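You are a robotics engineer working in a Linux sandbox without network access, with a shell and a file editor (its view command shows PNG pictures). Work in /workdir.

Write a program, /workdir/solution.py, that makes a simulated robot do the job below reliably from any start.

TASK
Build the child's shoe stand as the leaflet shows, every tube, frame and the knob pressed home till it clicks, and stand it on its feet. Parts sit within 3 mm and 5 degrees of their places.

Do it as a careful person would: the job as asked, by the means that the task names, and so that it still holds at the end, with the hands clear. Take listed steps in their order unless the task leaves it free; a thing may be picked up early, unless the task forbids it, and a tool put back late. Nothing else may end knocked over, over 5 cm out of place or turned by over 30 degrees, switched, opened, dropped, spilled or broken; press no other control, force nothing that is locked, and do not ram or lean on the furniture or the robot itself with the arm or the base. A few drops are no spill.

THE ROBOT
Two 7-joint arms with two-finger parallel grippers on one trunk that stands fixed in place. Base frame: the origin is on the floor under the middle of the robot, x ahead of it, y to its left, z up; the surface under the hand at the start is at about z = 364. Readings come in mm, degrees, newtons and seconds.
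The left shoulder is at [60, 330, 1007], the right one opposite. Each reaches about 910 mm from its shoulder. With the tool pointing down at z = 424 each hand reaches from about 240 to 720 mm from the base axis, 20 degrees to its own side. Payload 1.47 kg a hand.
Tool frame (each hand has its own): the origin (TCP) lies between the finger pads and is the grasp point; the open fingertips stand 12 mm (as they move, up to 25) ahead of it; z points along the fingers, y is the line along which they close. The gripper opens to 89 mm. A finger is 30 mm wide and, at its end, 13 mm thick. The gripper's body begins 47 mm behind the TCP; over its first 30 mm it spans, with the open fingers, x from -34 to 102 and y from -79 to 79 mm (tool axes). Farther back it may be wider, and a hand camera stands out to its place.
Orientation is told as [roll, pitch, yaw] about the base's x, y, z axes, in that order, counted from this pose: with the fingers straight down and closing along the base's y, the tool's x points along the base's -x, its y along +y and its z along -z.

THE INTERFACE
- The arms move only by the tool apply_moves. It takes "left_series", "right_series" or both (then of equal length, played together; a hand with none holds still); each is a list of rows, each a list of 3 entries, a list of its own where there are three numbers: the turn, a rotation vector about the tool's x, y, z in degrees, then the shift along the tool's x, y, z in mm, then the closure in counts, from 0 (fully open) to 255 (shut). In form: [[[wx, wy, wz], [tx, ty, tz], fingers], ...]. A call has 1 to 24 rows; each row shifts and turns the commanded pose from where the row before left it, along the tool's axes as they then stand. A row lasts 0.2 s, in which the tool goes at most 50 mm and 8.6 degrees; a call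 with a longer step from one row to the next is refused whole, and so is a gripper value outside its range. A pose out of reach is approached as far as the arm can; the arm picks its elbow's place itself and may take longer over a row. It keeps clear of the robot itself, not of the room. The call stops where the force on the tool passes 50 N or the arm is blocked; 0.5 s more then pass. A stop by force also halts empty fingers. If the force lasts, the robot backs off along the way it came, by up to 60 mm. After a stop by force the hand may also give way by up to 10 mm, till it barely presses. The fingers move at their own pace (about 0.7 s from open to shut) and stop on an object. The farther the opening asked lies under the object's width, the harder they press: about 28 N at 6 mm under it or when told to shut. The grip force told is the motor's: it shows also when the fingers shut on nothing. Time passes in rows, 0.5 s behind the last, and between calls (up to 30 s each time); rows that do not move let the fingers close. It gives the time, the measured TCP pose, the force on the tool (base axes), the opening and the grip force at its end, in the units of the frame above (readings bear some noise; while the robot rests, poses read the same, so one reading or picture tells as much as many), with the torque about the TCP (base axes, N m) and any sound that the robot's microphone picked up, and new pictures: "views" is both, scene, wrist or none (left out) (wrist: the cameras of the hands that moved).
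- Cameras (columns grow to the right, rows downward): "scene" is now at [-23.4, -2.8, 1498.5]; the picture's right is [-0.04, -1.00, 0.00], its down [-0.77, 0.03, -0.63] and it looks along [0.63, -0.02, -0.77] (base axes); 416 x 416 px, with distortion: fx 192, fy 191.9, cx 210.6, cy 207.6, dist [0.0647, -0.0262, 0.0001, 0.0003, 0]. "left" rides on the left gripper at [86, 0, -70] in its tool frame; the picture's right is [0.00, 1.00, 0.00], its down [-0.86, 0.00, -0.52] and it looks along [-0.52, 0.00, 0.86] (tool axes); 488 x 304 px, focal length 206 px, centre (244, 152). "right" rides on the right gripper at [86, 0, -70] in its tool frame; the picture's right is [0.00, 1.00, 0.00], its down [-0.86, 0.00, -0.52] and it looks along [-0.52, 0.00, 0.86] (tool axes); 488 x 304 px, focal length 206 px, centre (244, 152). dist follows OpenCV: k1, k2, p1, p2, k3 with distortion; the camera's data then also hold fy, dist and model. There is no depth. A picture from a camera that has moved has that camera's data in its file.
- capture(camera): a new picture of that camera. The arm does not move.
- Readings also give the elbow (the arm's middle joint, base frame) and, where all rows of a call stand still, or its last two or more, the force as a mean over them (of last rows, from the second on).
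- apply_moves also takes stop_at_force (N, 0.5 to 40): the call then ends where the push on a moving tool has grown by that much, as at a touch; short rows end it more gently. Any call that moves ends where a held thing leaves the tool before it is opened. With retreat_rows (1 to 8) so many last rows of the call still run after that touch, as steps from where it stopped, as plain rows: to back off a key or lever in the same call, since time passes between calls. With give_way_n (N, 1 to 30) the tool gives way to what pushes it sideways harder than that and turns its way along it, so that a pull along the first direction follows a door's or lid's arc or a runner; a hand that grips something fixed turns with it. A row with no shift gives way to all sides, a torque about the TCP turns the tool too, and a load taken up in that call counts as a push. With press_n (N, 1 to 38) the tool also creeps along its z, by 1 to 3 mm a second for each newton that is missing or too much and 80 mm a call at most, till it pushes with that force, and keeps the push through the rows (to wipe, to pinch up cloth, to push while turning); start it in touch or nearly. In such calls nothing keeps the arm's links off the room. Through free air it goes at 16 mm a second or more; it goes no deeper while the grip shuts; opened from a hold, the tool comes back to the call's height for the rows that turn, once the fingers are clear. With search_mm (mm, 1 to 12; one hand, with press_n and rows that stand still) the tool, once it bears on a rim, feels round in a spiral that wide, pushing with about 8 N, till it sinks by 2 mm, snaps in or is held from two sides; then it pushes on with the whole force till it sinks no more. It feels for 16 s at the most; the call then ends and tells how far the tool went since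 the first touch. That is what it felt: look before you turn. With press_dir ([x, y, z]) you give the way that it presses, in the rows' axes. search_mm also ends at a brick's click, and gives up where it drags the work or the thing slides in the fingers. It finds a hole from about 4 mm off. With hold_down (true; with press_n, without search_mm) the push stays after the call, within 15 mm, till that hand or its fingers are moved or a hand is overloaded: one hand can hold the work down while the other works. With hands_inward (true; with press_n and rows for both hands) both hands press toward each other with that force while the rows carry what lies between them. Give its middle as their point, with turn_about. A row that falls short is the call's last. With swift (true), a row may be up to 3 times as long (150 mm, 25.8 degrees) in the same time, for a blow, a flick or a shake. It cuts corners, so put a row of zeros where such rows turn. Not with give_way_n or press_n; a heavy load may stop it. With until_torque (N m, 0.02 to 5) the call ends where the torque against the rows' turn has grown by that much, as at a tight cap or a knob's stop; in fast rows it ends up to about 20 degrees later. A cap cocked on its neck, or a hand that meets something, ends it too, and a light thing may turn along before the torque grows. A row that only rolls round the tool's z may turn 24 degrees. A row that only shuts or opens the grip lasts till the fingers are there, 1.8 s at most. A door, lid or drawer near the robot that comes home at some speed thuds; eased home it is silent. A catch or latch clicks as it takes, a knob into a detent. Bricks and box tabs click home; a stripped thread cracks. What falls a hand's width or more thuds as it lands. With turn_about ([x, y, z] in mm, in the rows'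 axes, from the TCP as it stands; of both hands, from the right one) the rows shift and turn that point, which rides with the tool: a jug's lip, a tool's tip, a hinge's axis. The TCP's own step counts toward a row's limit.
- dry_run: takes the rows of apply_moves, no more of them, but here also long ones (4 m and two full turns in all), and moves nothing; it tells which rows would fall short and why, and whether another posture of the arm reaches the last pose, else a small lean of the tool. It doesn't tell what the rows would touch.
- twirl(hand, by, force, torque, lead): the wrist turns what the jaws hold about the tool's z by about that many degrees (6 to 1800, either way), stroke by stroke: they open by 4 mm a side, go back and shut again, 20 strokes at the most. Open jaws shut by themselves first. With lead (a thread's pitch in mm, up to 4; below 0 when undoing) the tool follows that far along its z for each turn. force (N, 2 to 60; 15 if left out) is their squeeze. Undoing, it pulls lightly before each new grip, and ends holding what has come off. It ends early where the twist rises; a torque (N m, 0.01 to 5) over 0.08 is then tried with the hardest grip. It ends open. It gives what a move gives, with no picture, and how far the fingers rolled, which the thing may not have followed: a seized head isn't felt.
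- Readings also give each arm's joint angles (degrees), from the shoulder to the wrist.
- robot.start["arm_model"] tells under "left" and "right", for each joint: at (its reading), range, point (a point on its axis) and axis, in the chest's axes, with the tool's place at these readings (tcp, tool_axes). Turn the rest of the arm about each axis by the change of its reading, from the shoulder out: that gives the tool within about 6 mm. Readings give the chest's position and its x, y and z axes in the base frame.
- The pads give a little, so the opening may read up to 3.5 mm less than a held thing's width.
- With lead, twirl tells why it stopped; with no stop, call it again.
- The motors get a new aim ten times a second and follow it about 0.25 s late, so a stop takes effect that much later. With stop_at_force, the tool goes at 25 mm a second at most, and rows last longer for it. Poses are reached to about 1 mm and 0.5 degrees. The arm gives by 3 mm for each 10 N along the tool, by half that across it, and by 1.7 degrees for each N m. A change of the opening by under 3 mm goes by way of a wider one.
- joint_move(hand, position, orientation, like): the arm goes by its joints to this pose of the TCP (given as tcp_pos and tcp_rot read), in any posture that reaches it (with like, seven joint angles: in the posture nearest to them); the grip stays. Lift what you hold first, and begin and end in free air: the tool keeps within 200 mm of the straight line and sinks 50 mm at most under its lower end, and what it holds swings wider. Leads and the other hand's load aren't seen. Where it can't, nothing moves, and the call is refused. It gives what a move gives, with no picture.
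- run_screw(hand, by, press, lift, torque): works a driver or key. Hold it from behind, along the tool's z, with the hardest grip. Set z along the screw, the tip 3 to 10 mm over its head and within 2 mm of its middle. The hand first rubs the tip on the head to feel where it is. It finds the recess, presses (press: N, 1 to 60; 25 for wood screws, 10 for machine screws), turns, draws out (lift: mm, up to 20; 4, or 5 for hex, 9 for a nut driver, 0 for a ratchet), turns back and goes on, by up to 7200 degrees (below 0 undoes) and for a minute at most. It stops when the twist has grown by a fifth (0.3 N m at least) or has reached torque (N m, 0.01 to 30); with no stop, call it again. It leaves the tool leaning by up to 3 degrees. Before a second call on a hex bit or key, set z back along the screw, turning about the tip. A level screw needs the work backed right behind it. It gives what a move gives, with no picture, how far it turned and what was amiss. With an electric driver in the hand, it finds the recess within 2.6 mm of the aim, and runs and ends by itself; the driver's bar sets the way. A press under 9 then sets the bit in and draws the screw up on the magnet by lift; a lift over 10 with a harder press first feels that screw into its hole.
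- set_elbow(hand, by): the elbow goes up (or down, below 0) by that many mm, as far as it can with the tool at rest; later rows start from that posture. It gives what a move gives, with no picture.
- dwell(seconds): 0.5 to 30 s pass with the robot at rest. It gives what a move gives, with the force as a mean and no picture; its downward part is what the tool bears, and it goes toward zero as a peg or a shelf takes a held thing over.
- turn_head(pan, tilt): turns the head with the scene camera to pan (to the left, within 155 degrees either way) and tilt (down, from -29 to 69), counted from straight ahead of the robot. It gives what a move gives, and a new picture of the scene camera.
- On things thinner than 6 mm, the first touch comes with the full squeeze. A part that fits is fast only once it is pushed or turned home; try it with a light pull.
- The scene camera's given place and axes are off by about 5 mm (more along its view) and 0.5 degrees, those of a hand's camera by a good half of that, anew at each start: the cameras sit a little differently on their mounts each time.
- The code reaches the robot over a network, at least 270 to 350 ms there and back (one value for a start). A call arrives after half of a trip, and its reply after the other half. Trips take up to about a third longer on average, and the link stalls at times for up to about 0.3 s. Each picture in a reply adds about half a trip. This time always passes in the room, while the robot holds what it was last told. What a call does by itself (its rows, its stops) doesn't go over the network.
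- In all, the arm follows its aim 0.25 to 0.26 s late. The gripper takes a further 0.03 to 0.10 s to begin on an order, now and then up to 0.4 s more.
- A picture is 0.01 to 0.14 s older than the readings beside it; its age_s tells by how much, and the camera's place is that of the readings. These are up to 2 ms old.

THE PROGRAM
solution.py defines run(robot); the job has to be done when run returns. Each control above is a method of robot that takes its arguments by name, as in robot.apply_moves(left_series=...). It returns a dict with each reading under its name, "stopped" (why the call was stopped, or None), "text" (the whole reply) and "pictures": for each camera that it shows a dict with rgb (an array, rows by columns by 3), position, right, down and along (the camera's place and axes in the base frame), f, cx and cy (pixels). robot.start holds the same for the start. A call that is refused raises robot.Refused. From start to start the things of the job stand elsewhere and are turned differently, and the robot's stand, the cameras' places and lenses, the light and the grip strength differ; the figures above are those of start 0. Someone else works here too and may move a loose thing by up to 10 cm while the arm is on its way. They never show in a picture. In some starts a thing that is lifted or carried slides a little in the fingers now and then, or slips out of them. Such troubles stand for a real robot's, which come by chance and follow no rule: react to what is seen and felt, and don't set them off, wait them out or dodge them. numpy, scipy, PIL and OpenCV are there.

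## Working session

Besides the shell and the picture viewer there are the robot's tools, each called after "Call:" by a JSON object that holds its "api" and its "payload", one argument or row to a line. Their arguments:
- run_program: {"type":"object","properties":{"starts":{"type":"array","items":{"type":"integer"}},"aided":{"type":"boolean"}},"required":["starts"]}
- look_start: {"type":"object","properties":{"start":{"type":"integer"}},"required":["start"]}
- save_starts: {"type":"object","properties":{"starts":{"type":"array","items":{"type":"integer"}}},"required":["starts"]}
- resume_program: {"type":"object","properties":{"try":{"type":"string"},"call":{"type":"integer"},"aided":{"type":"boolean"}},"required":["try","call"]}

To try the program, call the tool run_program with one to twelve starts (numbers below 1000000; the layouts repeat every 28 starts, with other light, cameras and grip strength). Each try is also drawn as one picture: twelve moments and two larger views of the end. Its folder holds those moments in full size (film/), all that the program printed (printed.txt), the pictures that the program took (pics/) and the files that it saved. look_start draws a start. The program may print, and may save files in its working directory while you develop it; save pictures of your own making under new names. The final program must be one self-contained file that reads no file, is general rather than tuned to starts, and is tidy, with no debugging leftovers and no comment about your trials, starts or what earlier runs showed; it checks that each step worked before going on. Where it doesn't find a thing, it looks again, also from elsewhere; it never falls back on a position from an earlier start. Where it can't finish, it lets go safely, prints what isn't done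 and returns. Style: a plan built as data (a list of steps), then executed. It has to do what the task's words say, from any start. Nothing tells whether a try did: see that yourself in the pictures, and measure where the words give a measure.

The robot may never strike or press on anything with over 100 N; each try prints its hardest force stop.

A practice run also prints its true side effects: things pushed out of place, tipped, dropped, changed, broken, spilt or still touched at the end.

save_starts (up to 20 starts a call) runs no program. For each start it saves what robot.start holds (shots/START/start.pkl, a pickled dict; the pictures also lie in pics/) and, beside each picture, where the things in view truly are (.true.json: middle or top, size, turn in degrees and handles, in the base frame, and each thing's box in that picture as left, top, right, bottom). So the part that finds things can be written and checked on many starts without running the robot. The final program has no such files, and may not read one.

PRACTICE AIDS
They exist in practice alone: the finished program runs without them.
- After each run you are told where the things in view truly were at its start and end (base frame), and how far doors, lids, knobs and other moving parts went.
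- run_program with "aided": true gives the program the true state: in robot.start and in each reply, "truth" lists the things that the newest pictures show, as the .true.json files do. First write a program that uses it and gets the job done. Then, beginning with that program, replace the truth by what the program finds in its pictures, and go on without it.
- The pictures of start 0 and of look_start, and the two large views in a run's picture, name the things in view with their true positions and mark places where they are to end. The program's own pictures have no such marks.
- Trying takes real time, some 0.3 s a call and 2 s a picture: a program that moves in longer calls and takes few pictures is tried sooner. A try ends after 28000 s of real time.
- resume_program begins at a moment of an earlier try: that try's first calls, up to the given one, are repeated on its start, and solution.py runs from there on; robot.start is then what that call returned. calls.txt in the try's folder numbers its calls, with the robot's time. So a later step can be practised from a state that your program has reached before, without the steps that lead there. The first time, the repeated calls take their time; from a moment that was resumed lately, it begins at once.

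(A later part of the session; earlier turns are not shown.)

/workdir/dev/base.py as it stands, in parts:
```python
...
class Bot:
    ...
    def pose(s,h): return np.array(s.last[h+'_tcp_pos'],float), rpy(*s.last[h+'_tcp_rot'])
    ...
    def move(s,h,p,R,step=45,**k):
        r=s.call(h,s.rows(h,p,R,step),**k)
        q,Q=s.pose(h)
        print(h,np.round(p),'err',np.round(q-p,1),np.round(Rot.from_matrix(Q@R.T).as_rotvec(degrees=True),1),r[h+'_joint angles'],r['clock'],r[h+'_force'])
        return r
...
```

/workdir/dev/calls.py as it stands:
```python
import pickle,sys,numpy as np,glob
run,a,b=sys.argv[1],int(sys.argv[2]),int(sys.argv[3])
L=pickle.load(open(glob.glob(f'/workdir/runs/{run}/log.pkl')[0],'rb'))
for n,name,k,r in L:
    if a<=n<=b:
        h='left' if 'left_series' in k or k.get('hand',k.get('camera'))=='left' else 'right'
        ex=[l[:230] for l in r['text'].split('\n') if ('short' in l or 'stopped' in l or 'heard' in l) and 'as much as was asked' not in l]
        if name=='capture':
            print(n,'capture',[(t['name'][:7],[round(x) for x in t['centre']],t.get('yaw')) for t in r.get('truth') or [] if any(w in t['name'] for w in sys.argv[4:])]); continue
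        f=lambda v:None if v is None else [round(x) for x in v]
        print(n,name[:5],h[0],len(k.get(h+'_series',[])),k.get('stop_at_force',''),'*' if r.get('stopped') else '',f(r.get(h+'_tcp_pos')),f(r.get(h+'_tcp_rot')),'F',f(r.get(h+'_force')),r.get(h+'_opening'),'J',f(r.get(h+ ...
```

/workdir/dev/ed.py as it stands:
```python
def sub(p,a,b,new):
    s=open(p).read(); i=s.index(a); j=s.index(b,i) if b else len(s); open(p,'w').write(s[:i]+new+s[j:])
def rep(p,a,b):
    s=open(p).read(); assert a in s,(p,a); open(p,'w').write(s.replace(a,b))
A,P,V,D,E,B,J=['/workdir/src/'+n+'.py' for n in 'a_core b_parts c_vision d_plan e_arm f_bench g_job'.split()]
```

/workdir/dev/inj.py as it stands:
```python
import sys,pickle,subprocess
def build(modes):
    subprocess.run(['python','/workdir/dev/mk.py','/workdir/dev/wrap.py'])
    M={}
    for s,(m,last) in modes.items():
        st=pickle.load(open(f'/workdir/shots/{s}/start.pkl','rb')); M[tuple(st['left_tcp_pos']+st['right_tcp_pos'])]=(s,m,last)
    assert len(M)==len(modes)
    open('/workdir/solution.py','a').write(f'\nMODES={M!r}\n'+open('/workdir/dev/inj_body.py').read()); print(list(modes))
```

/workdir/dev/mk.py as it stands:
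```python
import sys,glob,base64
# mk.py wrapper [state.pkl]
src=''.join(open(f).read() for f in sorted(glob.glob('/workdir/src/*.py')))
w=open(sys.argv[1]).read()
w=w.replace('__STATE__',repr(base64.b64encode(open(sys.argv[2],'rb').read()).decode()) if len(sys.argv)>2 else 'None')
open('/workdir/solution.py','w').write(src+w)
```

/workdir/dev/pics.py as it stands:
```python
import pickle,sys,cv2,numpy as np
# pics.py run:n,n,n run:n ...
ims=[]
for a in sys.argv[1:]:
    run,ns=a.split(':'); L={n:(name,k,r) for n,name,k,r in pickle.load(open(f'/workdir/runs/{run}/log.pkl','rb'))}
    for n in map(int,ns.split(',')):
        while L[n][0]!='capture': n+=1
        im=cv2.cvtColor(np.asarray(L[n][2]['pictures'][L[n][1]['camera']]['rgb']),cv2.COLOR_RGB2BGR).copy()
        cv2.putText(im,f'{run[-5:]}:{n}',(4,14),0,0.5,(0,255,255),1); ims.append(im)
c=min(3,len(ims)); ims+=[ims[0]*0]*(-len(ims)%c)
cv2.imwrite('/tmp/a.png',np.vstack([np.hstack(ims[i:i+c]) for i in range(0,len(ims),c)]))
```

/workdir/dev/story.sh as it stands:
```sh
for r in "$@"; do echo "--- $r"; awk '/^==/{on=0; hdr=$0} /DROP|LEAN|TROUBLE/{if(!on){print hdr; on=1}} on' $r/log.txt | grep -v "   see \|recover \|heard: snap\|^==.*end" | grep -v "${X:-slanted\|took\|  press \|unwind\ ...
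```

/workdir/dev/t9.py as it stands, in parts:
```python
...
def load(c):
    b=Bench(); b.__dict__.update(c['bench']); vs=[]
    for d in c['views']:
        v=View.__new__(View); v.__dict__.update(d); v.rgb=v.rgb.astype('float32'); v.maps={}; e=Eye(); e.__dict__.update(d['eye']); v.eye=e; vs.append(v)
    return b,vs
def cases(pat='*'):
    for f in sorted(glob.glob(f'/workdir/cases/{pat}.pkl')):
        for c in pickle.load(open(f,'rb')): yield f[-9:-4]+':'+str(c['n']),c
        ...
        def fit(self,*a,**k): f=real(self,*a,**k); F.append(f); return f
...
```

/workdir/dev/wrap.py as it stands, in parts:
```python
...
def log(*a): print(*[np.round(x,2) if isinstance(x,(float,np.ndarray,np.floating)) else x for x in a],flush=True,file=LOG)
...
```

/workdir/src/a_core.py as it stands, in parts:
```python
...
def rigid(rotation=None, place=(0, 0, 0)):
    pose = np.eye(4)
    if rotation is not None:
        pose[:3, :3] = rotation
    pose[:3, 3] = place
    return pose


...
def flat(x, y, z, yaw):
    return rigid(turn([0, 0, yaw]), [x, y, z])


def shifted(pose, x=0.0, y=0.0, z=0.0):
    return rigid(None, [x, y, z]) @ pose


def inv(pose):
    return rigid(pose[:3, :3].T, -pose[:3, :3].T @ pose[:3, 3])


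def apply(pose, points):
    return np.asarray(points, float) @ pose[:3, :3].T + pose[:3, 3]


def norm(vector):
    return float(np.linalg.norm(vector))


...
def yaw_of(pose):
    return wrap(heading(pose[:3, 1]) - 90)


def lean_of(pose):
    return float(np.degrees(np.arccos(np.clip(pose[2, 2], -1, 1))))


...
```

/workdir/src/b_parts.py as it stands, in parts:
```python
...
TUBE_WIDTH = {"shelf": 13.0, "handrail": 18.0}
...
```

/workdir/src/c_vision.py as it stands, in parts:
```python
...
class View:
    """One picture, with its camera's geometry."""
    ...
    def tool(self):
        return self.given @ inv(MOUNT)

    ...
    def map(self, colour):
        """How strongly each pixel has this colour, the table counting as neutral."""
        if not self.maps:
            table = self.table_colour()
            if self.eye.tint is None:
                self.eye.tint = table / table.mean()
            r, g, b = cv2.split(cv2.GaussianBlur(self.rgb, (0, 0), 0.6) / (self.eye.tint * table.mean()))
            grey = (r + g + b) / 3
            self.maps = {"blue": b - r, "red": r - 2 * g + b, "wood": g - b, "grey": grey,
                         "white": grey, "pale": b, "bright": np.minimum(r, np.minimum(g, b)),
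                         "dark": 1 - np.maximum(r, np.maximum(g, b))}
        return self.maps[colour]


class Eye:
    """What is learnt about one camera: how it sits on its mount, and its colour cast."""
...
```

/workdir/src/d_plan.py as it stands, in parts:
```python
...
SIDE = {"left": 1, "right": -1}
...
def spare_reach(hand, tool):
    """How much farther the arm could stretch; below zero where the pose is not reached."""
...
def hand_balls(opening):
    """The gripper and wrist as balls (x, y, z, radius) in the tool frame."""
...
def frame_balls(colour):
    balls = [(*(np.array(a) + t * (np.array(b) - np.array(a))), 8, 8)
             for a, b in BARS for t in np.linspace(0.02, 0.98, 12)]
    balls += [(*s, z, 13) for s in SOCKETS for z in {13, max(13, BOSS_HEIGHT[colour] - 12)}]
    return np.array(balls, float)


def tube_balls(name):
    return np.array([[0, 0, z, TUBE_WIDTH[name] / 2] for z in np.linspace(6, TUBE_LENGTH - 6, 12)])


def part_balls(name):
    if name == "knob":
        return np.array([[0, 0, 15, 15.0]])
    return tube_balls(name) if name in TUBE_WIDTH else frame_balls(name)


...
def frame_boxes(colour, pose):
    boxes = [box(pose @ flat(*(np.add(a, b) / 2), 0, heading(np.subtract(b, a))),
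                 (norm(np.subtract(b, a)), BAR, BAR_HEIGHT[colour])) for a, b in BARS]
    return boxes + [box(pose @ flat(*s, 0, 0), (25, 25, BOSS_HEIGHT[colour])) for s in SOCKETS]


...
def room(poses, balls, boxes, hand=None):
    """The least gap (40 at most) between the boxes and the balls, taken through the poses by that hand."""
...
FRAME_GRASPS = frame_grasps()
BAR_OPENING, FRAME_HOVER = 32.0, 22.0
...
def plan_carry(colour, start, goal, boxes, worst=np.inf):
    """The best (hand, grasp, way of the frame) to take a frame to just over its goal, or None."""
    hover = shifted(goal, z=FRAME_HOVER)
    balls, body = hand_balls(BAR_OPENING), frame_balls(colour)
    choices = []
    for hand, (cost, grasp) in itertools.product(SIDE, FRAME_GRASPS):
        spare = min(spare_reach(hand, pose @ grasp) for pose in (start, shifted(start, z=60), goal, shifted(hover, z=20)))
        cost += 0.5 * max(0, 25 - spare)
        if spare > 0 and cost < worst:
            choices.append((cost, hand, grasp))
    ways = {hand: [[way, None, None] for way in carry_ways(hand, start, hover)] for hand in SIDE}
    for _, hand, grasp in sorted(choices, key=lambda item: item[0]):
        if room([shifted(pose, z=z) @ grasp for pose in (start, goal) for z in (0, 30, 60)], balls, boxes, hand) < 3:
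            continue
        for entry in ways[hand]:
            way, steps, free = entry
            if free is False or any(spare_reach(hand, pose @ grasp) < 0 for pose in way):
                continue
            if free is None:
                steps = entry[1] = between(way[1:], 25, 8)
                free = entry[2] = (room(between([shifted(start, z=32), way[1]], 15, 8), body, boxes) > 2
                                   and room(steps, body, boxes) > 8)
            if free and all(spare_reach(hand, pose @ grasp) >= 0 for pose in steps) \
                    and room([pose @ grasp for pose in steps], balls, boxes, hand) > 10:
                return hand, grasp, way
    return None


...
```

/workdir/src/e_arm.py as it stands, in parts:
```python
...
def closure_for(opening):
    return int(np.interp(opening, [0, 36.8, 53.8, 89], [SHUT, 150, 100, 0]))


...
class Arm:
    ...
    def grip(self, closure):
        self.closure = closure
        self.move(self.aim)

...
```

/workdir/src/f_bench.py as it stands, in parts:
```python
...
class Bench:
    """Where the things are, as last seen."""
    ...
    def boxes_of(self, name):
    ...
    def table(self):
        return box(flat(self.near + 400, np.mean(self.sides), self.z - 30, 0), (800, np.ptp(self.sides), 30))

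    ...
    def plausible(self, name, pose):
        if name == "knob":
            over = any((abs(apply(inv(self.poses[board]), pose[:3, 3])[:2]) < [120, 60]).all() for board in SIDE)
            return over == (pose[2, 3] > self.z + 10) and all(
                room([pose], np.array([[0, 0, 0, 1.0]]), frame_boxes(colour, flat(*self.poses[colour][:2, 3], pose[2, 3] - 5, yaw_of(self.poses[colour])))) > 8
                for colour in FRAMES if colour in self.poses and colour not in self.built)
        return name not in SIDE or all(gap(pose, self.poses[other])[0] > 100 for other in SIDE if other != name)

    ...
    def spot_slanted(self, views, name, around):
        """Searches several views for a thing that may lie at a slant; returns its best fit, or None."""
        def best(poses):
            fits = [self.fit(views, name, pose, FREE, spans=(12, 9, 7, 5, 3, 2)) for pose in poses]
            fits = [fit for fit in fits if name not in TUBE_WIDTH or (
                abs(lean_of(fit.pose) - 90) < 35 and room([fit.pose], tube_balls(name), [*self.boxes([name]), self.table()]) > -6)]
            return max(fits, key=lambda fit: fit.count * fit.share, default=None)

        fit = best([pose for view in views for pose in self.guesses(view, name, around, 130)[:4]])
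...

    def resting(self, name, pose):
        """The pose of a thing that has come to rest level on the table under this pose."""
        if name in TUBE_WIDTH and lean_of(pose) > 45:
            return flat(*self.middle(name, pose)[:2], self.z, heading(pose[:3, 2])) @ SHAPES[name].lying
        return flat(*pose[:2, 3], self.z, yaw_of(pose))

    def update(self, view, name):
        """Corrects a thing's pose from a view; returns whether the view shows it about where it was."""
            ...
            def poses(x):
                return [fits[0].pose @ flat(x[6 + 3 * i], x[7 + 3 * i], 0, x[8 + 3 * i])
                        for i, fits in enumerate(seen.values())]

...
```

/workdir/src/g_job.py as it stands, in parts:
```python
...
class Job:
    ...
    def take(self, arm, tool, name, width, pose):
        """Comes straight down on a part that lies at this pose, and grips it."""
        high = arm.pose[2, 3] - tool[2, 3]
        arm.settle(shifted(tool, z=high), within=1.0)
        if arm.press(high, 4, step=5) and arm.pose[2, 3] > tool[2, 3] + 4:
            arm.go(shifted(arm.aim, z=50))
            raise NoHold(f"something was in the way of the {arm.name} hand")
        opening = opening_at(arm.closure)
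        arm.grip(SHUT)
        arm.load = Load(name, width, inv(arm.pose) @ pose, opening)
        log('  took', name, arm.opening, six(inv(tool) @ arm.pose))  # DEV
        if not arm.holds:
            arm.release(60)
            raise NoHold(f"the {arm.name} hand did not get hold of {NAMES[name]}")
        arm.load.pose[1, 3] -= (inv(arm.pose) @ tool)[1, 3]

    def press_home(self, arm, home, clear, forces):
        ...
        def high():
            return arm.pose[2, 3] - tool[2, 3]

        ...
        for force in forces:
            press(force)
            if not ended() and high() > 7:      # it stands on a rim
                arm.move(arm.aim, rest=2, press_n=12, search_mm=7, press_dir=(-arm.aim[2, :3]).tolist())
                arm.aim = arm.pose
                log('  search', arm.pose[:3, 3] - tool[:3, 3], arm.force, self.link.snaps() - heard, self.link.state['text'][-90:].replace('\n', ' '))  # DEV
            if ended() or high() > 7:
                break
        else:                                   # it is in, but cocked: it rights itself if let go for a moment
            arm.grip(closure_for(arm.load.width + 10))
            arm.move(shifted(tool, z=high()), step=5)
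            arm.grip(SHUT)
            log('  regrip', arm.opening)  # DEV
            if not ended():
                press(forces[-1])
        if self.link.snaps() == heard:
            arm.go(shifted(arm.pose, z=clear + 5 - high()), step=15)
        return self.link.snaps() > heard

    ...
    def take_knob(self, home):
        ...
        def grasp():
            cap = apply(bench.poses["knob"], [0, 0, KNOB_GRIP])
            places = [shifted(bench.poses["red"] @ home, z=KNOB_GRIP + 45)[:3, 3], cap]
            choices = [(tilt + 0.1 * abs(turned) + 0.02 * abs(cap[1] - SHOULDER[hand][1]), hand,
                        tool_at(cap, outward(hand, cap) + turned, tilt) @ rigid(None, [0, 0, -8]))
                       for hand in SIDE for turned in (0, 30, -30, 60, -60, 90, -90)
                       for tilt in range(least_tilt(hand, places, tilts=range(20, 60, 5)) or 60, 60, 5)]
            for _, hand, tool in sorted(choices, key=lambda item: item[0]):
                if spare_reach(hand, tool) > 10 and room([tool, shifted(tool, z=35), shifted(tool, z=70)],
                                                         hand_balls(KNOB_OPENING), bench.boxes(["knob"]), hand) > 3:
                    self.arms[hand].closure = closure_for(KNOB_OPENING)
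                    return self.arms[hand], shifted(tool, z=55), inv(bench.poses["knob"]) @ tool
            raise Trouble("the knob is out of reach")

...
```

```bash
cd /workdir && python dev/calls.py 022_start50037 257 296 knob red | cut -c1-220; cat dev/inj_body.py; python dev/pics.py 022_start50037:258,268,283,296,314,365
```

```text
257 capture [('red sid', [642, -19, 1037], 177.0), ('hanging', [609, -235, 782], 84.0)]
258 dry_r r 4   None None F None None J None
259 apply r 21   [610, -234, 858] [0, 20, -170] F [0, 0, 0] 55.2 J [-20, 17, 30, 125, -20, 21, 15]
260 capture [('red sid', [642, -19, 1037], 177.0), ('hanging', [609, -235, 782], 84.0)]
261 apply r 1   [608, -236, 856] [0, 20, -170] F [0, 0, 0] 55.2 J [-21, 17, 30, 126, -20, 21, 14]
262 apply r 1   [608, -237, 858] [0, 20, -170] F [0, -1, -1] 55.2 J [-21, 16, 30, 126, -20, 20, 15]
263 apply r 1   [607, -236, 858] [0, 20, -170] F [0, 0, 1] 55.2 J [-21, 16, 30, 126, -20, 21, 14]
264 apply r 12 4  [608, -236, 796] [0, 20, -170] F [-1, 1, 0] 55.2 J [-14, 24, 21, 126, -29, 13, 22]
265 apply r 1   [607, -237, 796] [0, 20, -170] F [0, -1, 0] 26.4 J [-14, 24, 21, 126, -29, 13, 22]
266 apply r 3   [608, -236, 846] [0, 20, -170] F [0, -1, 1] 26.4 J [-19, 18, 28, 126, -21, 20, 15]
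267 dry_r r 4   None None F None None J None
268 apply r 14   [527, -18, 1110] [0, 20, -116] F [0, 0, -1] 26.8 J [-19, 4, 51, 96, 8, 64, -35]
269 capture [('red sid', [642, -19, 1037], 177.0), ('hanging', [529, -17, 1097], 137.0)]
270 apply r 2   [531, -16, 1087] [0, 20, -116] F [0, 0, 0] 26.8 J [-18, 6, 51, 99, 7, 61, -35]
271 apply r 1   [529, -18, 1087] [0, 20, -116] F [0, 0, 0] 26.8 J [-19, 5, 51, 99, 8, 61, -35]
272 apply r 1   [531, -17, 1086] [0, 20, -116] F [0, 0, 0] 26.8 J [-23, 7, 56, 99, 6, 61, -34]
273 apply r 11 10 * [532, -16, 1080] [0, 20, -116] F [0, -1, 1] 26.8 J [-23, 7, 56, 99, 6, 60, -34]
274 apply r 3  * [528, -20, 1070] [0, 20, -116] F [0, -1, 2] 26.8 J [-23, 4, 55, 103, 8, 58, -36] stopped in row 3 (right hand): it sank and bears again, or is held from two sides; the commanded pose is now the measured 
275 apply r 9 20 * [528, -20, 1069] [0, 20, -116] F [-1, 1, 3] 26.8 J [-23, 4, 54, 103, 9, 57, -37]
276 apply r 1   [528, -21, 1068] [0, 20, -116] F [0, 0, 0] 37.3 J [-23, 4, 54, 103, 8, 58, -36]
277 apply r 1   [530, -18, 1068] [0, 20, -116] F [0, 0, 1] 37.3 J [-22, 6, 54, 102, 6, 58, -35]
278 apply r 1   [531, -17, 1069] [0, 20, -116] F [1, 0, 3] 26.2 J [-22, 6, 54, 102, 6, 58, -34]
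279 apply r 9 20 * [530, -16, 1069] [0, 19, -116] F [0, -1, 2] 26.2 J [-21, 6, 54, 101, 6, 59, -34]
280 apply r 2   [529, -17, 1092] [0, 19, -116] F [0, 0, 0] 26.2 J [-21, 6, 54, 98, 6, 62, -34]
281 apply r 3   [532, -17, 1111] [0, 20, -116] F [-1, 0, 1] 26.2 J [-21, 6, 54, 95, 6, 65, -34]
282 capture [('red sid', [639, -21, 1037], 178.0), ('hanging', [531, -17, 1099], 137.0)]
283 apply r 2   [529, -19, 1084] [0, 20, -116] F [1, 1, 0] 26.2 J [-22, 5, 53, 100, 8, 61, -35]
284 apply r 1   [528, -20, 1087] [0, 20, -116] F [0, 0, 0] 26.2 J [-22, 4, 53, 100, 8, 61, -35]
285 apply r 1   [529, -20, 1086] [0, 20, -116] F [0, 0, 0] 26.2 J [-22, 5, 53, 100, 8, 61, -36]
286 apply r 11 10 * [528, -20, 1069] [0, 20, -116] F [0, 0, 1] 26.2 J [-21, 4, 53, 103, 8, 58, -36]
287 apply r 9 20 * [528, -19, 1069] [0, 20, -116] F [-1, 0, 1] 26.2 J [-21, 5, 53, 103, 8, 58, -36]
288 apply r 1   [527, -19, 1068] [0, 20, -116] F [0, -1, 0] 37.8 J [-21, 4, 53, 103, 8, 58, -36]
289 apply r 1   [528, -20, 1067] [0, 20, -116] F [-1, 0, 0] 37.8 J [-21, 5, 53, 102, 8, 58, -36]
290 apply r 1   [529, -20, 1069] [0, 20, -116] F [0, 0, 3] 27.0 J [-21, 5, 53, 102, 8, 58, -36]
291 apply r 9 20 * [528, -20, 1069] [0, 20, -116] F [-1, 0, 2] 27.0 J [-21, 5, 52, 103, 8, 58, -36]
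292 apply r 2   [528, -20, 1092] [0, 20, -116] F [0, 1, 0] 27.0 J [-20, 4, 52, 99, 8, 62, -36]
293 apply r 3   [528, -20, 1112] [0, 20, -116] F [0, 0, -1] 27.0 J [-20, 4, 52, 96, 8, 65, -35]
294 capture [('red sid', [636, -21, 1037], 179.0), ('hanging', [527, -20, 1100], 135.0)]
295 apply r 2   [524, -22, 1086] [0, 20, -116] F [0, 0, 0] 27.0 J [-21, 3, 51, 101, 10, 61, -37]
296 apply r 11 10 * [524, -22, 1069] [0, 20, -116] F [1, 0, 1] 27.0 J [-20, 3, 51, 104, 10, 58, -37]

# fault injection for testing the recovery code
import random
def injecting(action,mode,rng,lo=1,hi=15):
    def step(job,*args):
        key=(action.__name__,args); S=job.__dict__.setdefault('inj',{})
        if key in S: return action(job,*args)
        S[key]=1
        if isinstance(mode,(int,float)):
            real_take=job.take
            def take(arm,*a):
                real_take(arm,*a); y=inv(arm.load.pose)[:3,1]
                arm.load.pose=arm.load.pose@rigid(turn(y*mode)); log('LEAN',mode)
            job.take=take
            try: return action(job,*args)
            finally: job.take=real_take
        left=[rng.randint(lo,hi)]; real=job.link.call
        def call(name,**k):
            for arm in job.arms.values():
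                rows=k.get(arm.name+'_series')
                if name=='apply_moves' and rows and arm.load and rows[0][2]==255 and left[0] is not None:
                    wide=closure_for(arm.load.width+16); at=None
                    for i,r in enumerate(rows):
                        if norm(r[1])>1: left[0]-=1
                        if left[0]<0 and at is None: at=i
                    if k.get('stop_at_force'):
                        k={arm.name+'_series':(rows:=[])}; at=0
                    if at is not None:
                        rows+=[[[0,0,0],[0,0,0],255] for _ in range(max(0,at+7-len(rows)))]
                        for r in rows[at:at+3]: r[2]=wide
                        del rows[24:]
                        log('DROP',arm.load.name,'call',job.link.robot.n+1,'row',at,'of',len(rows)); left[0]=None
                        r=real(name,**k); real('dwell',seconds=1); return r
            return real(name,**k)
        job.link.call=call
        try: action(job,*args)
        finally: job.link.call=real
    return step
run0=run
def run(robot):
    global carry_out
    seed,modes,last=MODES[tuple(robot.start['left_tcp_pos']+robot.start['right_tcp_pos'])]
    rng=random.Random(seed); log('MODES',seed,modes)
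    for i,m in modes.items(): PLAN[i]=(PLAN[i][0],injecting(PLAN[i][1],m,rng,1,15 if 'tube' in PLAN[i][0] else 22),PLAN[i][2])
    del PLAN[last+1:]
    real=carry_out
    def carry_out(job,action,arguments):
        t=real(job,action,arguments)
        if t and len(arguments)==2:
            log('GAVE UP',t); job.bench.astray.clear()
            for n in TUBE_WIDTH:
                if n in job.bench.poses: job.bench.poses.pop(n)
            return None
        return t
    run0(robot)
```

View /tmp/a.png

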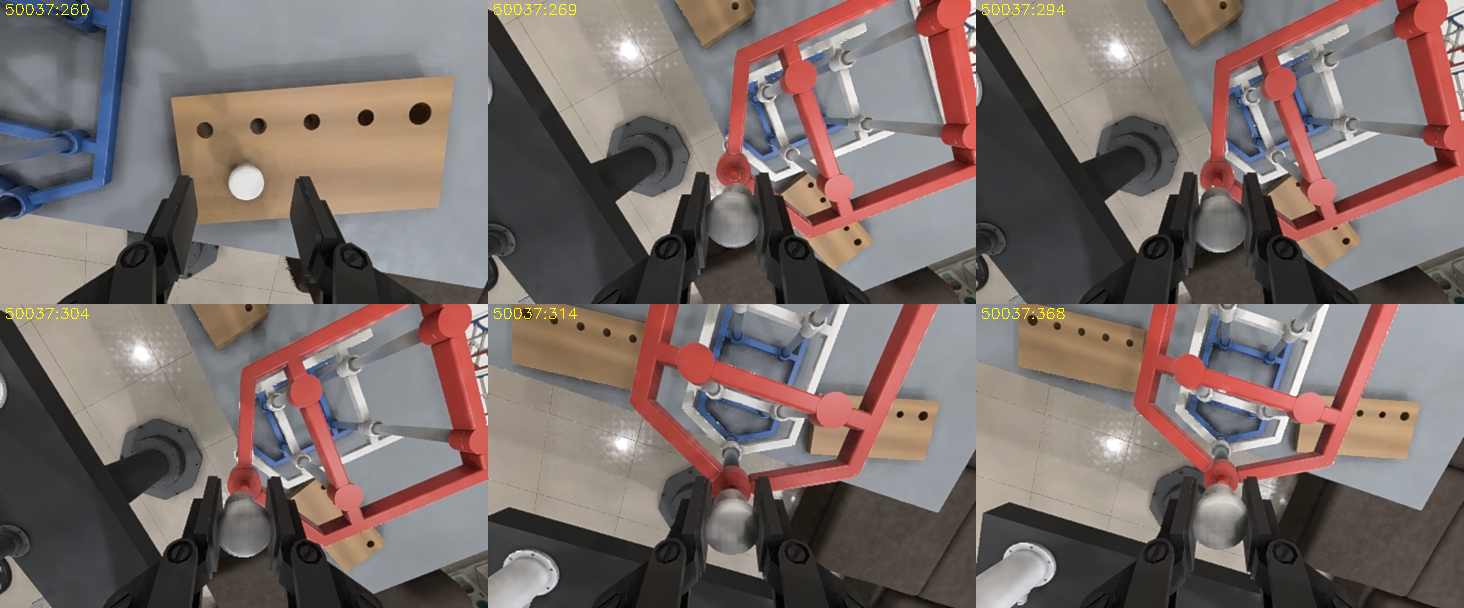

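```bash
cd /workdir && cat > /tmp/k.py <<'E'
import sys,pickle,glob
sys.path.insert(0,'/workdir/dev')
from t9 import *
for run in sys.argv[1:]:
  for d in sorted(glob.glob('/workdir/runs/'+run)):
    try: L=pickle.load(open(d+'/log.pkl','rb'))
    except Exception: continue
    print(d)
    for n,nm,k,r in L:
        if nm=='capture':
            for t in r.get('truth') or []:
                if 'knob' in t['name'] and t['centre'][2]>1000:
                    v=View(r['pictures'][k['camera']],Eye()); 
                    loc=apply(inv(v.tool),t['centre'])
                    if norm(loc)<60: print('  ',n,np.round(loc,1),'dz %.1f'%(t['centre'][2]-v.tool[2,3]),t.get('tilt'),round(lean_of(v.tool),1))
E
python /tmp/k.py '022*' '021*' | head -70; python - <<'E'
import pickle
L=pickle.load(open('/workdir/runs/022_start50037/log.pkl','rb'))
for n,nm,k,r in L:
    if n in (269,282): print([t for t in r['truth'] if 'knob' in t['name'] or 'red' in t['name']])
E
```

```text
/workdir/runs/022_start50020
/workdir/runs/022_start50021
/workdir/runs/022_start50022
/workdir/runs/022_start50024
/workdir/runs/022_start50026
/workdir/runs/022_start50029
/workdir/runs/022_start50032
/workdir/runs/022_start50033
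/workdir/runs/022_start50034
/workdir/runs/022_start50035
   278 [-4.4 -1.6 16.5] dz -17.1 0 159.8
/workdir/runs/022_start50036
   271 [-5.8  0.4 14.6] dz -15.7 0 159.9
/workdir/runs/022_start50037
   269 [-3.9  1.2 12.8] dz -13.3 7 159.9
   282 [-5.6 -0.5 10.3] dz -11.6 3 160.0
   294 [-5.3 -0.2 10.4] dz -11.6 5 160.0
   304 [-5.2 -0.9 10. ] dz -11.2 5 160.0
   314 [-3.2  1.  10.9] dz -11.3 2 160.5
   318 [-3.1 -0.6  9.2] dz -9.7 8 160.0
   331 [-4.6  0.7 10.4] dz -11.3 2 160.1
   343 [-2.7  1.2 10.8] dz -11.1 1 160.2
   354 [-2.5  0.7 10.4] dz -10.7 2 160.2
   364 [ 0.5  0.7 10.1] dz -9.4 1 160.6
   368 [ 0.7  0.2 10.4] dz -9.5 2 159.8
   380 [ 0.5  0.6 10. ] dz -9.2 1 160.4
   392 [ 1.5  1.5 10.9] dz -9.7 1 160.0
   404 [ 4.3  1.3 10.6] dz -8.5 1 160.0
   415 [1.5 1.2 9.8] dz -8.8 24 161.1
   419 [ 1.7  1.1 10.3] dz -9.1 23 160.2
   430 [-1.1  0.6  9.5] dz -9.3 17 159.9
   443 [-4.5  0.6 10.2] dz -11.1 1 159.9
   456 [-1.9 -0.1 10.5] dz -10.5 5 160.2
   465 [-1.3  1.1 10.4] dz -10.2 0 160.4
   469 [-1.   1.1 10.1] dz -9.8 1 160.0
   480 [ 0.9  1.1 10. ] dz -9.1 1 160.0
   492 [2.4 0.7 9.5] dz -8.1 1 160.1
   502 [2.6 1.2 9. ] dz -7.6 24 160.3
   512 [3.5 1.3 8.5] dz -6.9 23 160.6
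/workdir/runs/021_start50020
/workdir/runs/021_start50021
/workdir/runs/021_start50022
/workdir/runs/021_start50025
/workdir/runs/021_start50026
/workdir/runs/021_start50029
/workdir/runs/021_start50032
/workdir/runs/021_start50033
/workdir/runs/021_start50034
/workdir/runs/021_start50035
/workdir/runs/021_start50036
/workdir/runs/021_start50037
[{'name': 'red side frame', 'centre': [642.0, -19.0, 1037.0], 'size': [250.0, 168.0, 29.0], 'yaw': 177.0, 'tilt': 0, 'foot_top_z': [1022.0, 1051.0]}, {'name': 'hanging knob', 'centre': [529.0, -17.0, 1097.0], 'size': [28.0, 28.0, 30.0], 'yaw': 137.0, 'tilt': 7, 'foot_top_z': [1080.0, 1114.0]}]
[{'name': 'red side frame', 'centre': [639.0, -21.0, 1037.0], 'size': [250.0, 168.0, 29.0], 'yaw': 178.0, 'tilt': 0, 'foot_top_z': [1022.0, 1051.0]}, {'name': 'hanging knob', 'centre': [531.0, -17.0, 1099.0], 'size': [28.0, 28.0, 30.0], 'yaw': 137.0, 'tilt': 3, 'foot_top_z': [1083.0, 1114.0]}]
```

```bash
cd /workdir && for r in runs/019*; do echo $r; awk '/^== 14/{on=1} /^== 15/{on=0} on' $r/log.txt | grep -E "took|press|search|regrip|snap" | head -7 | cut -c1-100; done; ls start0 start0/pics; ls /workdir
```

```text
runs/019_start1008
runs/019_start1009
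== 14 press the knob on call 249 t 445.8 775
  took knob 26.8 [-1.13 -1.15 -1.39  0.04  0.   -0.12]
   # 261 ['heard: snap']
  press 10 [0.07 0.3  1.16] [ 0.   0.8 -0.3] 26.8 1
runs/019_start1010
== 14 press the knob on call 257 t 454.8 793
  took knob 27.2 [ 0.1  -0.65 -0.18 -0.07  0.2   0.19]
   # 272 ['heard: snap']
  press 10 [0.4  0.71 0.05] [-0.2  1.1  0.9] 27.2 1
runs/019_start1011
== 14 press the knob on call 241 t 420.7 719
  took knob 27.8 [ 0.28  0.51 -1.28 -0.4  -0.2  -0.01]
   # 255 ['heard: snap']
  press 10 [ 0.43 -0.25  2.09] [-0.5 -0.3  0.7] 27.8 1
runs/019_start1012
runs/019_start1013
== 14 press the knob on call 243 t 427.3 716
  took knob 26.8 [-0.32 -0.33 -0.09  0.1   0.1   0.28]
   # 255 ['heard: snap']
  press 10 [0.32 0.12 0.04] [-0.6  0.1 -0.4] 26.8 1
runs/019_start1014
== 14 press the knob on call 252 t 437.4 761
  took knob 26.9 [-1.85 -0.01 -1.72  0.32  0.   -0.07]
   # 267 ['heard: snap']
  press 10 [-0.86 -0.01  0.11] [-0.6 -0.8  0.2] 26.9 1
runs/019_start1015
runs/019_start1016
== 14 press the knob on call 264 t 460.6 803
  took knob 27.1 [-0.89 -0.97 -1.16 -0.24  0.    0.12]
   # 278 ['heard: snap']
  press 10 [1.21 1.07 0.53] [-0.5  0.   0.5] 27.1 1
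runs/019_start1017
== 14 press the knob on call 252 t 452.5 749
  took knob 26.5 [-0.85  0.64 -0.58  0.02  0.   -0.06]
   # 272 ['heard: snap']
  press 10 [-0.04 -0.11 -0.79] [-0.5 -0.2  0.9] 26.5 1
runs/019_start50028
== 14 press the knob on call 252 t 430.2 764
  took knob 27.9 [-0.86  0.71 -1.88 -0.36  0.   -0.12]
  press 10 [ 0.35 -0.69 12.25] [0.2 0.  1.5] 26.8 0
  search [-3.25  2.41  1.45] [ 0.  -0.3  1.6] 0 ouch: [-3.1, 3.7, -10.6]
  press 20 [-2.75  2.41  0.95] [ 0.1 -0.4  2.3] 26.8 0
  press 10 [ 1.    0.69 11.68] [-0.4  0.   0.7] 26.8 0
  search [-3.9   0.79  1.08] [ 1.  -0.6  1.4] 0 uch: [-4.9, -0.1, -10.6]
runs/019_start700048
== 14 press the knob on call 235 t 434.9 730
  took knob 27.5 [-0.65 -0.45 -0.74  0.23  0.    0.19]
   # 249 ['heard: snap']
  press 10 [-0.35 -0.62  0.67] [ 0.  -0.5  0.5] 27.5 1
start0:
pics

start0/pics:
000_left.json
000_left.png
000_right.json
000_right.png
000_scene.json
000_scene.png
__pycache__
bak
cases
dev
log.txt
pics
runs
shots
solution.py
src
start0
```

```bash
cd /workdir && python - <<'E'
import sys; sys.path.insert(0,'dev')
from ed import *
rep(J,'@ rigid(None, [0, 0, -8]))','@ rigid(None, [0, 0, -14]))')
rep(J,'''        else:                                   # it is in, but cocked: it rights itself if let go for a moment
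            arm.grip(closure_for(arm.load.width + 10))
            arm.move(shifted(tool, z=high()), step=5)''','''        else:                                   # it is in, but has slid in the fingers: a new grip sets that right
            arm.grip(closure_for(arm.load.width + 10))
            arm.move(shifted(tool, z=max(high(), 3)), step=5)''')
rep(V,'"red": r - 2 * g + b, "wood": g - b, "grey": grey,','"red": np.minimum(r - 2 * g + b, np.maximum(r - g, 0)), "wood": g - b, "grey": grey,')
E
cat > /tmp/p.py <<'E'
import sys,pickle
sys.path.insert(0,'/workdir/dev')
from t9 import *
for tag in ('022_start50021','022_start50033'):
  try: Dd=pickle.load(open(f'/workdir/cases/{tag}.plan','rb'))
  except Exception as e: print(e); continue
  for d in Dd:
    if d[0]!='frame': continue
    b=Bench(); b.__dict__.update(d[1]); colour,goal=d[2:]
    s=b.poses[colour]; print(tag,colour,np.round(s[:3,3]),round(lean_of(s)),round(yaw_of(s)),np.round(goal[:3,3]))
    boxes=b.boxes([colour]); body=frame_balls(colour)
    print([round(room([shifted(s,z=z)],body,boxes),1) for z in (0,10,20,32,50,75,100,130,170)])
    print([(round(c),h,round(room([shifted(s,z=z)@g for z in (0,30,60)],hand_balls(BAR_OPENING),boxes,h))) for c,g in FRAME_GRASPS for h in SIDE if spare_reach(h,s@g)>0 and c<25][:40])
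E
python /tmp/p.py; W=150 bash dev/story.sh runs/022_start50021 runs/022_start50033 runs/022_start50032 | head -90
```

```text
022_start50021 white [764. 155. 751.] 5 -130 [650.   3. 876.]
[-4.4, -4.4, -4.4, -4.4, -4.4, -4.4, -4.4, 2.3, 40.0]
[(6, 'left', 19), (4, 'left', 19), (2, 'left', 20), (1, 'left', 21), (1, 'left', 22), (3, 'left', 23), (5, 'left', 24), (6, 'left', 24), (8, 'left', 25), (10, 'left', 25), (12, 'left', 25), (15, 'left', 40), (15, 'left', 40), (17, 'left', 40), (19, 'left', 40), (20, 'left', 40), (22, 'left', 40), (24, 'left', 40), (24, 'left', 14), (22, 'left', 14), (24, 'left', 16), (22, 'left', 17), (20, 'left', 18), (19, 'left', 18), (19, 'left', 18), (21, 'left', 18), (23, 'left', 17), (24, 'left', 16), (24, 'left', -31), (23, 'left', -24), (23, 'left', -17), (25, 'left', -13), (24, 'left', -6), (23, 'left', 1), (23, 'left', 11), (25, 'left', 21), (24, 'left', 7)]
022_start50033 red [644.   5. 736.] 1 180 [ 642.    6. 1022.]
[-22.8, -19.6, -19.6, -19.6, -19.6, -19.6, -19.6, -19.6, -19.6]
[(8, 'left', -46), (8, 'right', -46), (6, 'left', -45), (6, 'right', -49), (4, 'left', -49), (4, 'right', -59), (2, 'left', -55), (2, 'right', -55), (1, 'left', -49), (1, 'right', -50), (1, 'left', -51), (1, 'right', -51), (3, 'left', -45), (5, 'left', -47), (6, 'left', -42), (8, 'left', -40), (10, 'left', -39), (12, 'left', -34), (8, 'left', -46), (8, 'right', -46), (6, 'left', -58), (6, 'right', -45), (4, 'left', -60), (4, 'right', -55), (2, 'left', -54), (2, 'right', -54), (1, 'left', -53), (1, 'right', -53), (1, 'left', -49), (1, 'right', -49), (3, 'right', -44), (5, 'right', -45), (6, 'right', -41), (8, 'right', -40), (10, 'right', -37), (12, 'right', -31), (15, 'left', -49), (15, 'left', -51), (17, 'left', -45), (19, 'left', -47)]
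--- runs/022_start50021
== 7 press the white frame on call 135 t 242.5 381
DROP white call 147 row 5 of 15
 # 147 ['heard: thud']
TROUBLE 148 the white frame slipped from the fingers
 find white [766. 156. 745.] [ 764.33 154.86 751.27 0.23 -5.39 -130.2 ] 1133 0.96
TROUBLE 179 no way was found for the white frame
TROUBLE 185 no way was found for the white frame
TROUBLE 189 no way was found for the white frame
TROUBLE 193 no way was found for the white frame
end 193 847
--- runs/022_start50033
== 13 press the red frame on call 232 t 412.0 658
DROP red call 247 row 11 of 23
 # 247 ['heard: thud']
TROUBLE 248 the red frame slipped from the fingers
 find red [638.47 6.4 740. ] [643.76 4.73 736.37 -0.8 -0.24 179.6 ] 302 0.74
TROUBLE 266 no way was found for the red frame
TROUBLE 272 no way was found for the red frame
TROUBLE 276 no way was found for the red frame
TROUBLE 280 no way was found for the red frame
end 280 1025
--- runs/022_start50032
== 10 press an upper shelf tube into the white frame call 181 t 338.1 523
DROP shelf call 190 row 3 of 12
TROUBLE 191 a shelf tube slipped from the fingers
TROUBLE 319 a shelf tube was not found
GAVE UP a shelf tube was not found
== 13 press the red frame on call 349 t 644.1 957
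DROP red call 361 row 10 of 24
 # 361 ['heard: thud, thud, thud, thud']
TROUBLE 363 the red frame slipped from the fingers
 find red [646.03 42.45 740. ] [ 644.4 42.17 736.19 -0.39 -0.03 -179.27] 390 0.76
TROUBLE 380 no way was found for the red frame
TROUBLE 386 no way was found for the red frame
TROUBLE 390 no way was found for the red frame
TROUBLE 394 no way was found for the red frame
end 394 1398
```

```bash
cd /workdir && python - <<'E'
import sys; sys.path.insert(0,'dev')
from ed import *
rep(D,'''    balls, body = hand_balls(BAR_OPENING), frame_balls(colour)
    choices = []''','''    balls, body = hand_balls(BAR_OPENING), frame_balls(colour)
    tight = min(2, room([start], body, boxes) - 1.5)
    choices = []''')
rep(D,'body, boxes) > 2\n','body, boxes) > tight\n')
rep(J,'arm.pose[2, 3] > tool[2, 3] + 4:','arm.pose[2, 3] - tool[2, 3] > (4 if name in FRAMES else 9):')
rep(B,'''            fits = [fit for fit in fits if name not in TUBE_WIDTH or (
                abs(lean_of(fit.pose) - 90) < 35 and room([fit.pose], tube_balls(name), [*self.boxes([name]), self.table()]) > -6)]
            return max(fits, key=lambda fit: fit.count * fit.share, default=None)
''','''            return max((fit for fit in fits if self.could_rest(name, fit.pose)),
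                       key=lambda fit: fit.count * fit.share, default=None)
''')
rep(B,'''    def resting(self, name, pose):''','''    def could_rest(self, name, pose):
        """Whether a thing would lie on something at this pose, neither sunk into it nor in the air."""
        if name in TUBE_WIDTH and abs(lean_of(pose) - 90) > 35:
            return False
        sunk = -6 if name in TUBE_WIDTH else -14
        return sunk < room([pose], part_balls(name), [*self.boxes([name]), self.table()]) < 10

    def resting(self, name, pose):''')
rep(B,'''            return over == (pose[2, 3] > self.z + 10) and all(
                room([pose], np.array([[0, 0, 0, 1.0]]), frame_boxes(colour, flat(*self.poses[colour][:2, 3], pose[2, 3] - 5, yaw_of(self.poses[colour])))) > 8
                for colour in FRAMES if colour in self.poses and colour not in self.built)
''','''            loose = [item for colour in FRAMES if colour in self.poses and colour not in self.built
                     for item in self.boxes_of(colour)]
            return over == (pose[2, 3] > self.z + 10) and pose[0, 3] < self.far - 20 \\
                and room([flat(*pose[:2, 3], self.z + 5, 0)], np.array([[0, 0, 0, 1.0]]), loose) > 8
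''')
E
cat > /tmp/p.py <<'E'
import sys,pickle
sys.path.insert(0,'/workdir/dev')
from t9 import *
for tag in ('022_start50021',):
  for d in pickle.load(open(f'/workdir/cases/{tag}.plan','rb')):
    if d[0]!='frame': continue
    b=Bench(); b.__dict__.update(d[1]); colour,goal=d[2:]
    p=plan_carry(colour,b.poses[colour],goal,b.boxes([colour])); print(p and (p[0],[np.round(w[:3,3]) for w in p[2]]))
for tag,c in cases('02[12]*'):
    if c['name'] not in FRAMES: continue
    b,vs=load(c); t0=time.time(); r=b.spot_slanted(vs,c['name'],c['around'])
    print(tag,c['name'],np.round(c['around']),r and (np.round(r.pose[:3,3]),round(lean_of(r.pose)),round(yaw_of(r.pose)),r.count,round(r.share,2),round(room([r.pose],part_balls(c['name']),[*b.boxes([c['name']]),b.table()]),1)),[(t['centre'],t['yaw'],t['tilt']) for t in c['truth']],round(time.time()-t0))
E
python /tmp/p.py; ls cases
```

```text
('left', [array([764., 155., 751.]), array([764., 155., 921.]), array([650.,   3., 921.]), array([650.,   3., 898.])])
50021:166 white [649.   4. 740.] None [([764.0, 155.0, 766.0], -130.0, 5)] 14
50021:179 white [766. 156. 745.] (array([764., 155., 751.]), 5, -130, 1133, 0.96, -4.4) [([764.0, 155.0, 766.0], -130.0, 5)] 14
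50024:152 white [824. 364. 740.] (array([825., 363., 740.]), 0, -109, 1253, 0.96, 0.0) [([825.0, 364.0, 755.0], -109.0, 0)] 15
50029:376 red [646.   7. 740.] None [([773.0, -221.0, 755.0], -88.0, 0)] 15
50032:380 red [646.  42. 740.] None [([154.0, -247.0, 45.0], -63.0, 14)] 14
50033:266 red [638.   6. 740.] None [([672.0, -238.0, 781.0], 168.0, 0)] 14
021_start50020.pkl
021_start50021.pkl
021_start50022.pkl
021_start50025.pkl
021_start50026.pkl
021_start50029.pkl
021_start50035.pkl
021_start50036.pkl
021_start50037.pkl
022_start50021.pkl
022_start50021.plan
022_start50022.pkl
022_start50022.plan
022_start50024.pkl
022_start50024.plan
022_start50026.pkl
022_start50026.plan
022_start50029.pkl
022_start50029.plan
022_start50032.pkl
022_start50032.plan
022_start50033.pkl
022_start50033.plan
```

```bash
cd /workdir && python - <<'E'
import sys; sys.path.insert(0,'/workdir/dev')
from inj import *
build({700041:({14:7},15),700042:({14:-7},15),700043:({13:'d',14:9},15),700044:({13:'d',14:-9},15),700045:({13:'d'},15),700046:({7:'d',12:'d'},15),
 700047:({7:'d',13:'d'},15),700049:({9:'d',14:'d'},15),700050:({8:'d',11:'d'},15),700051:({6:'d',10:'d'},15),700052:({12:'d',15:'d'},15),700057:({14:7,9:'d'},15)})
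E
```

```text
[700041, 700042, 700043, 700044, 700045, 700046, 700047, 700049, 700050, 700051, 700052, 700057]
```

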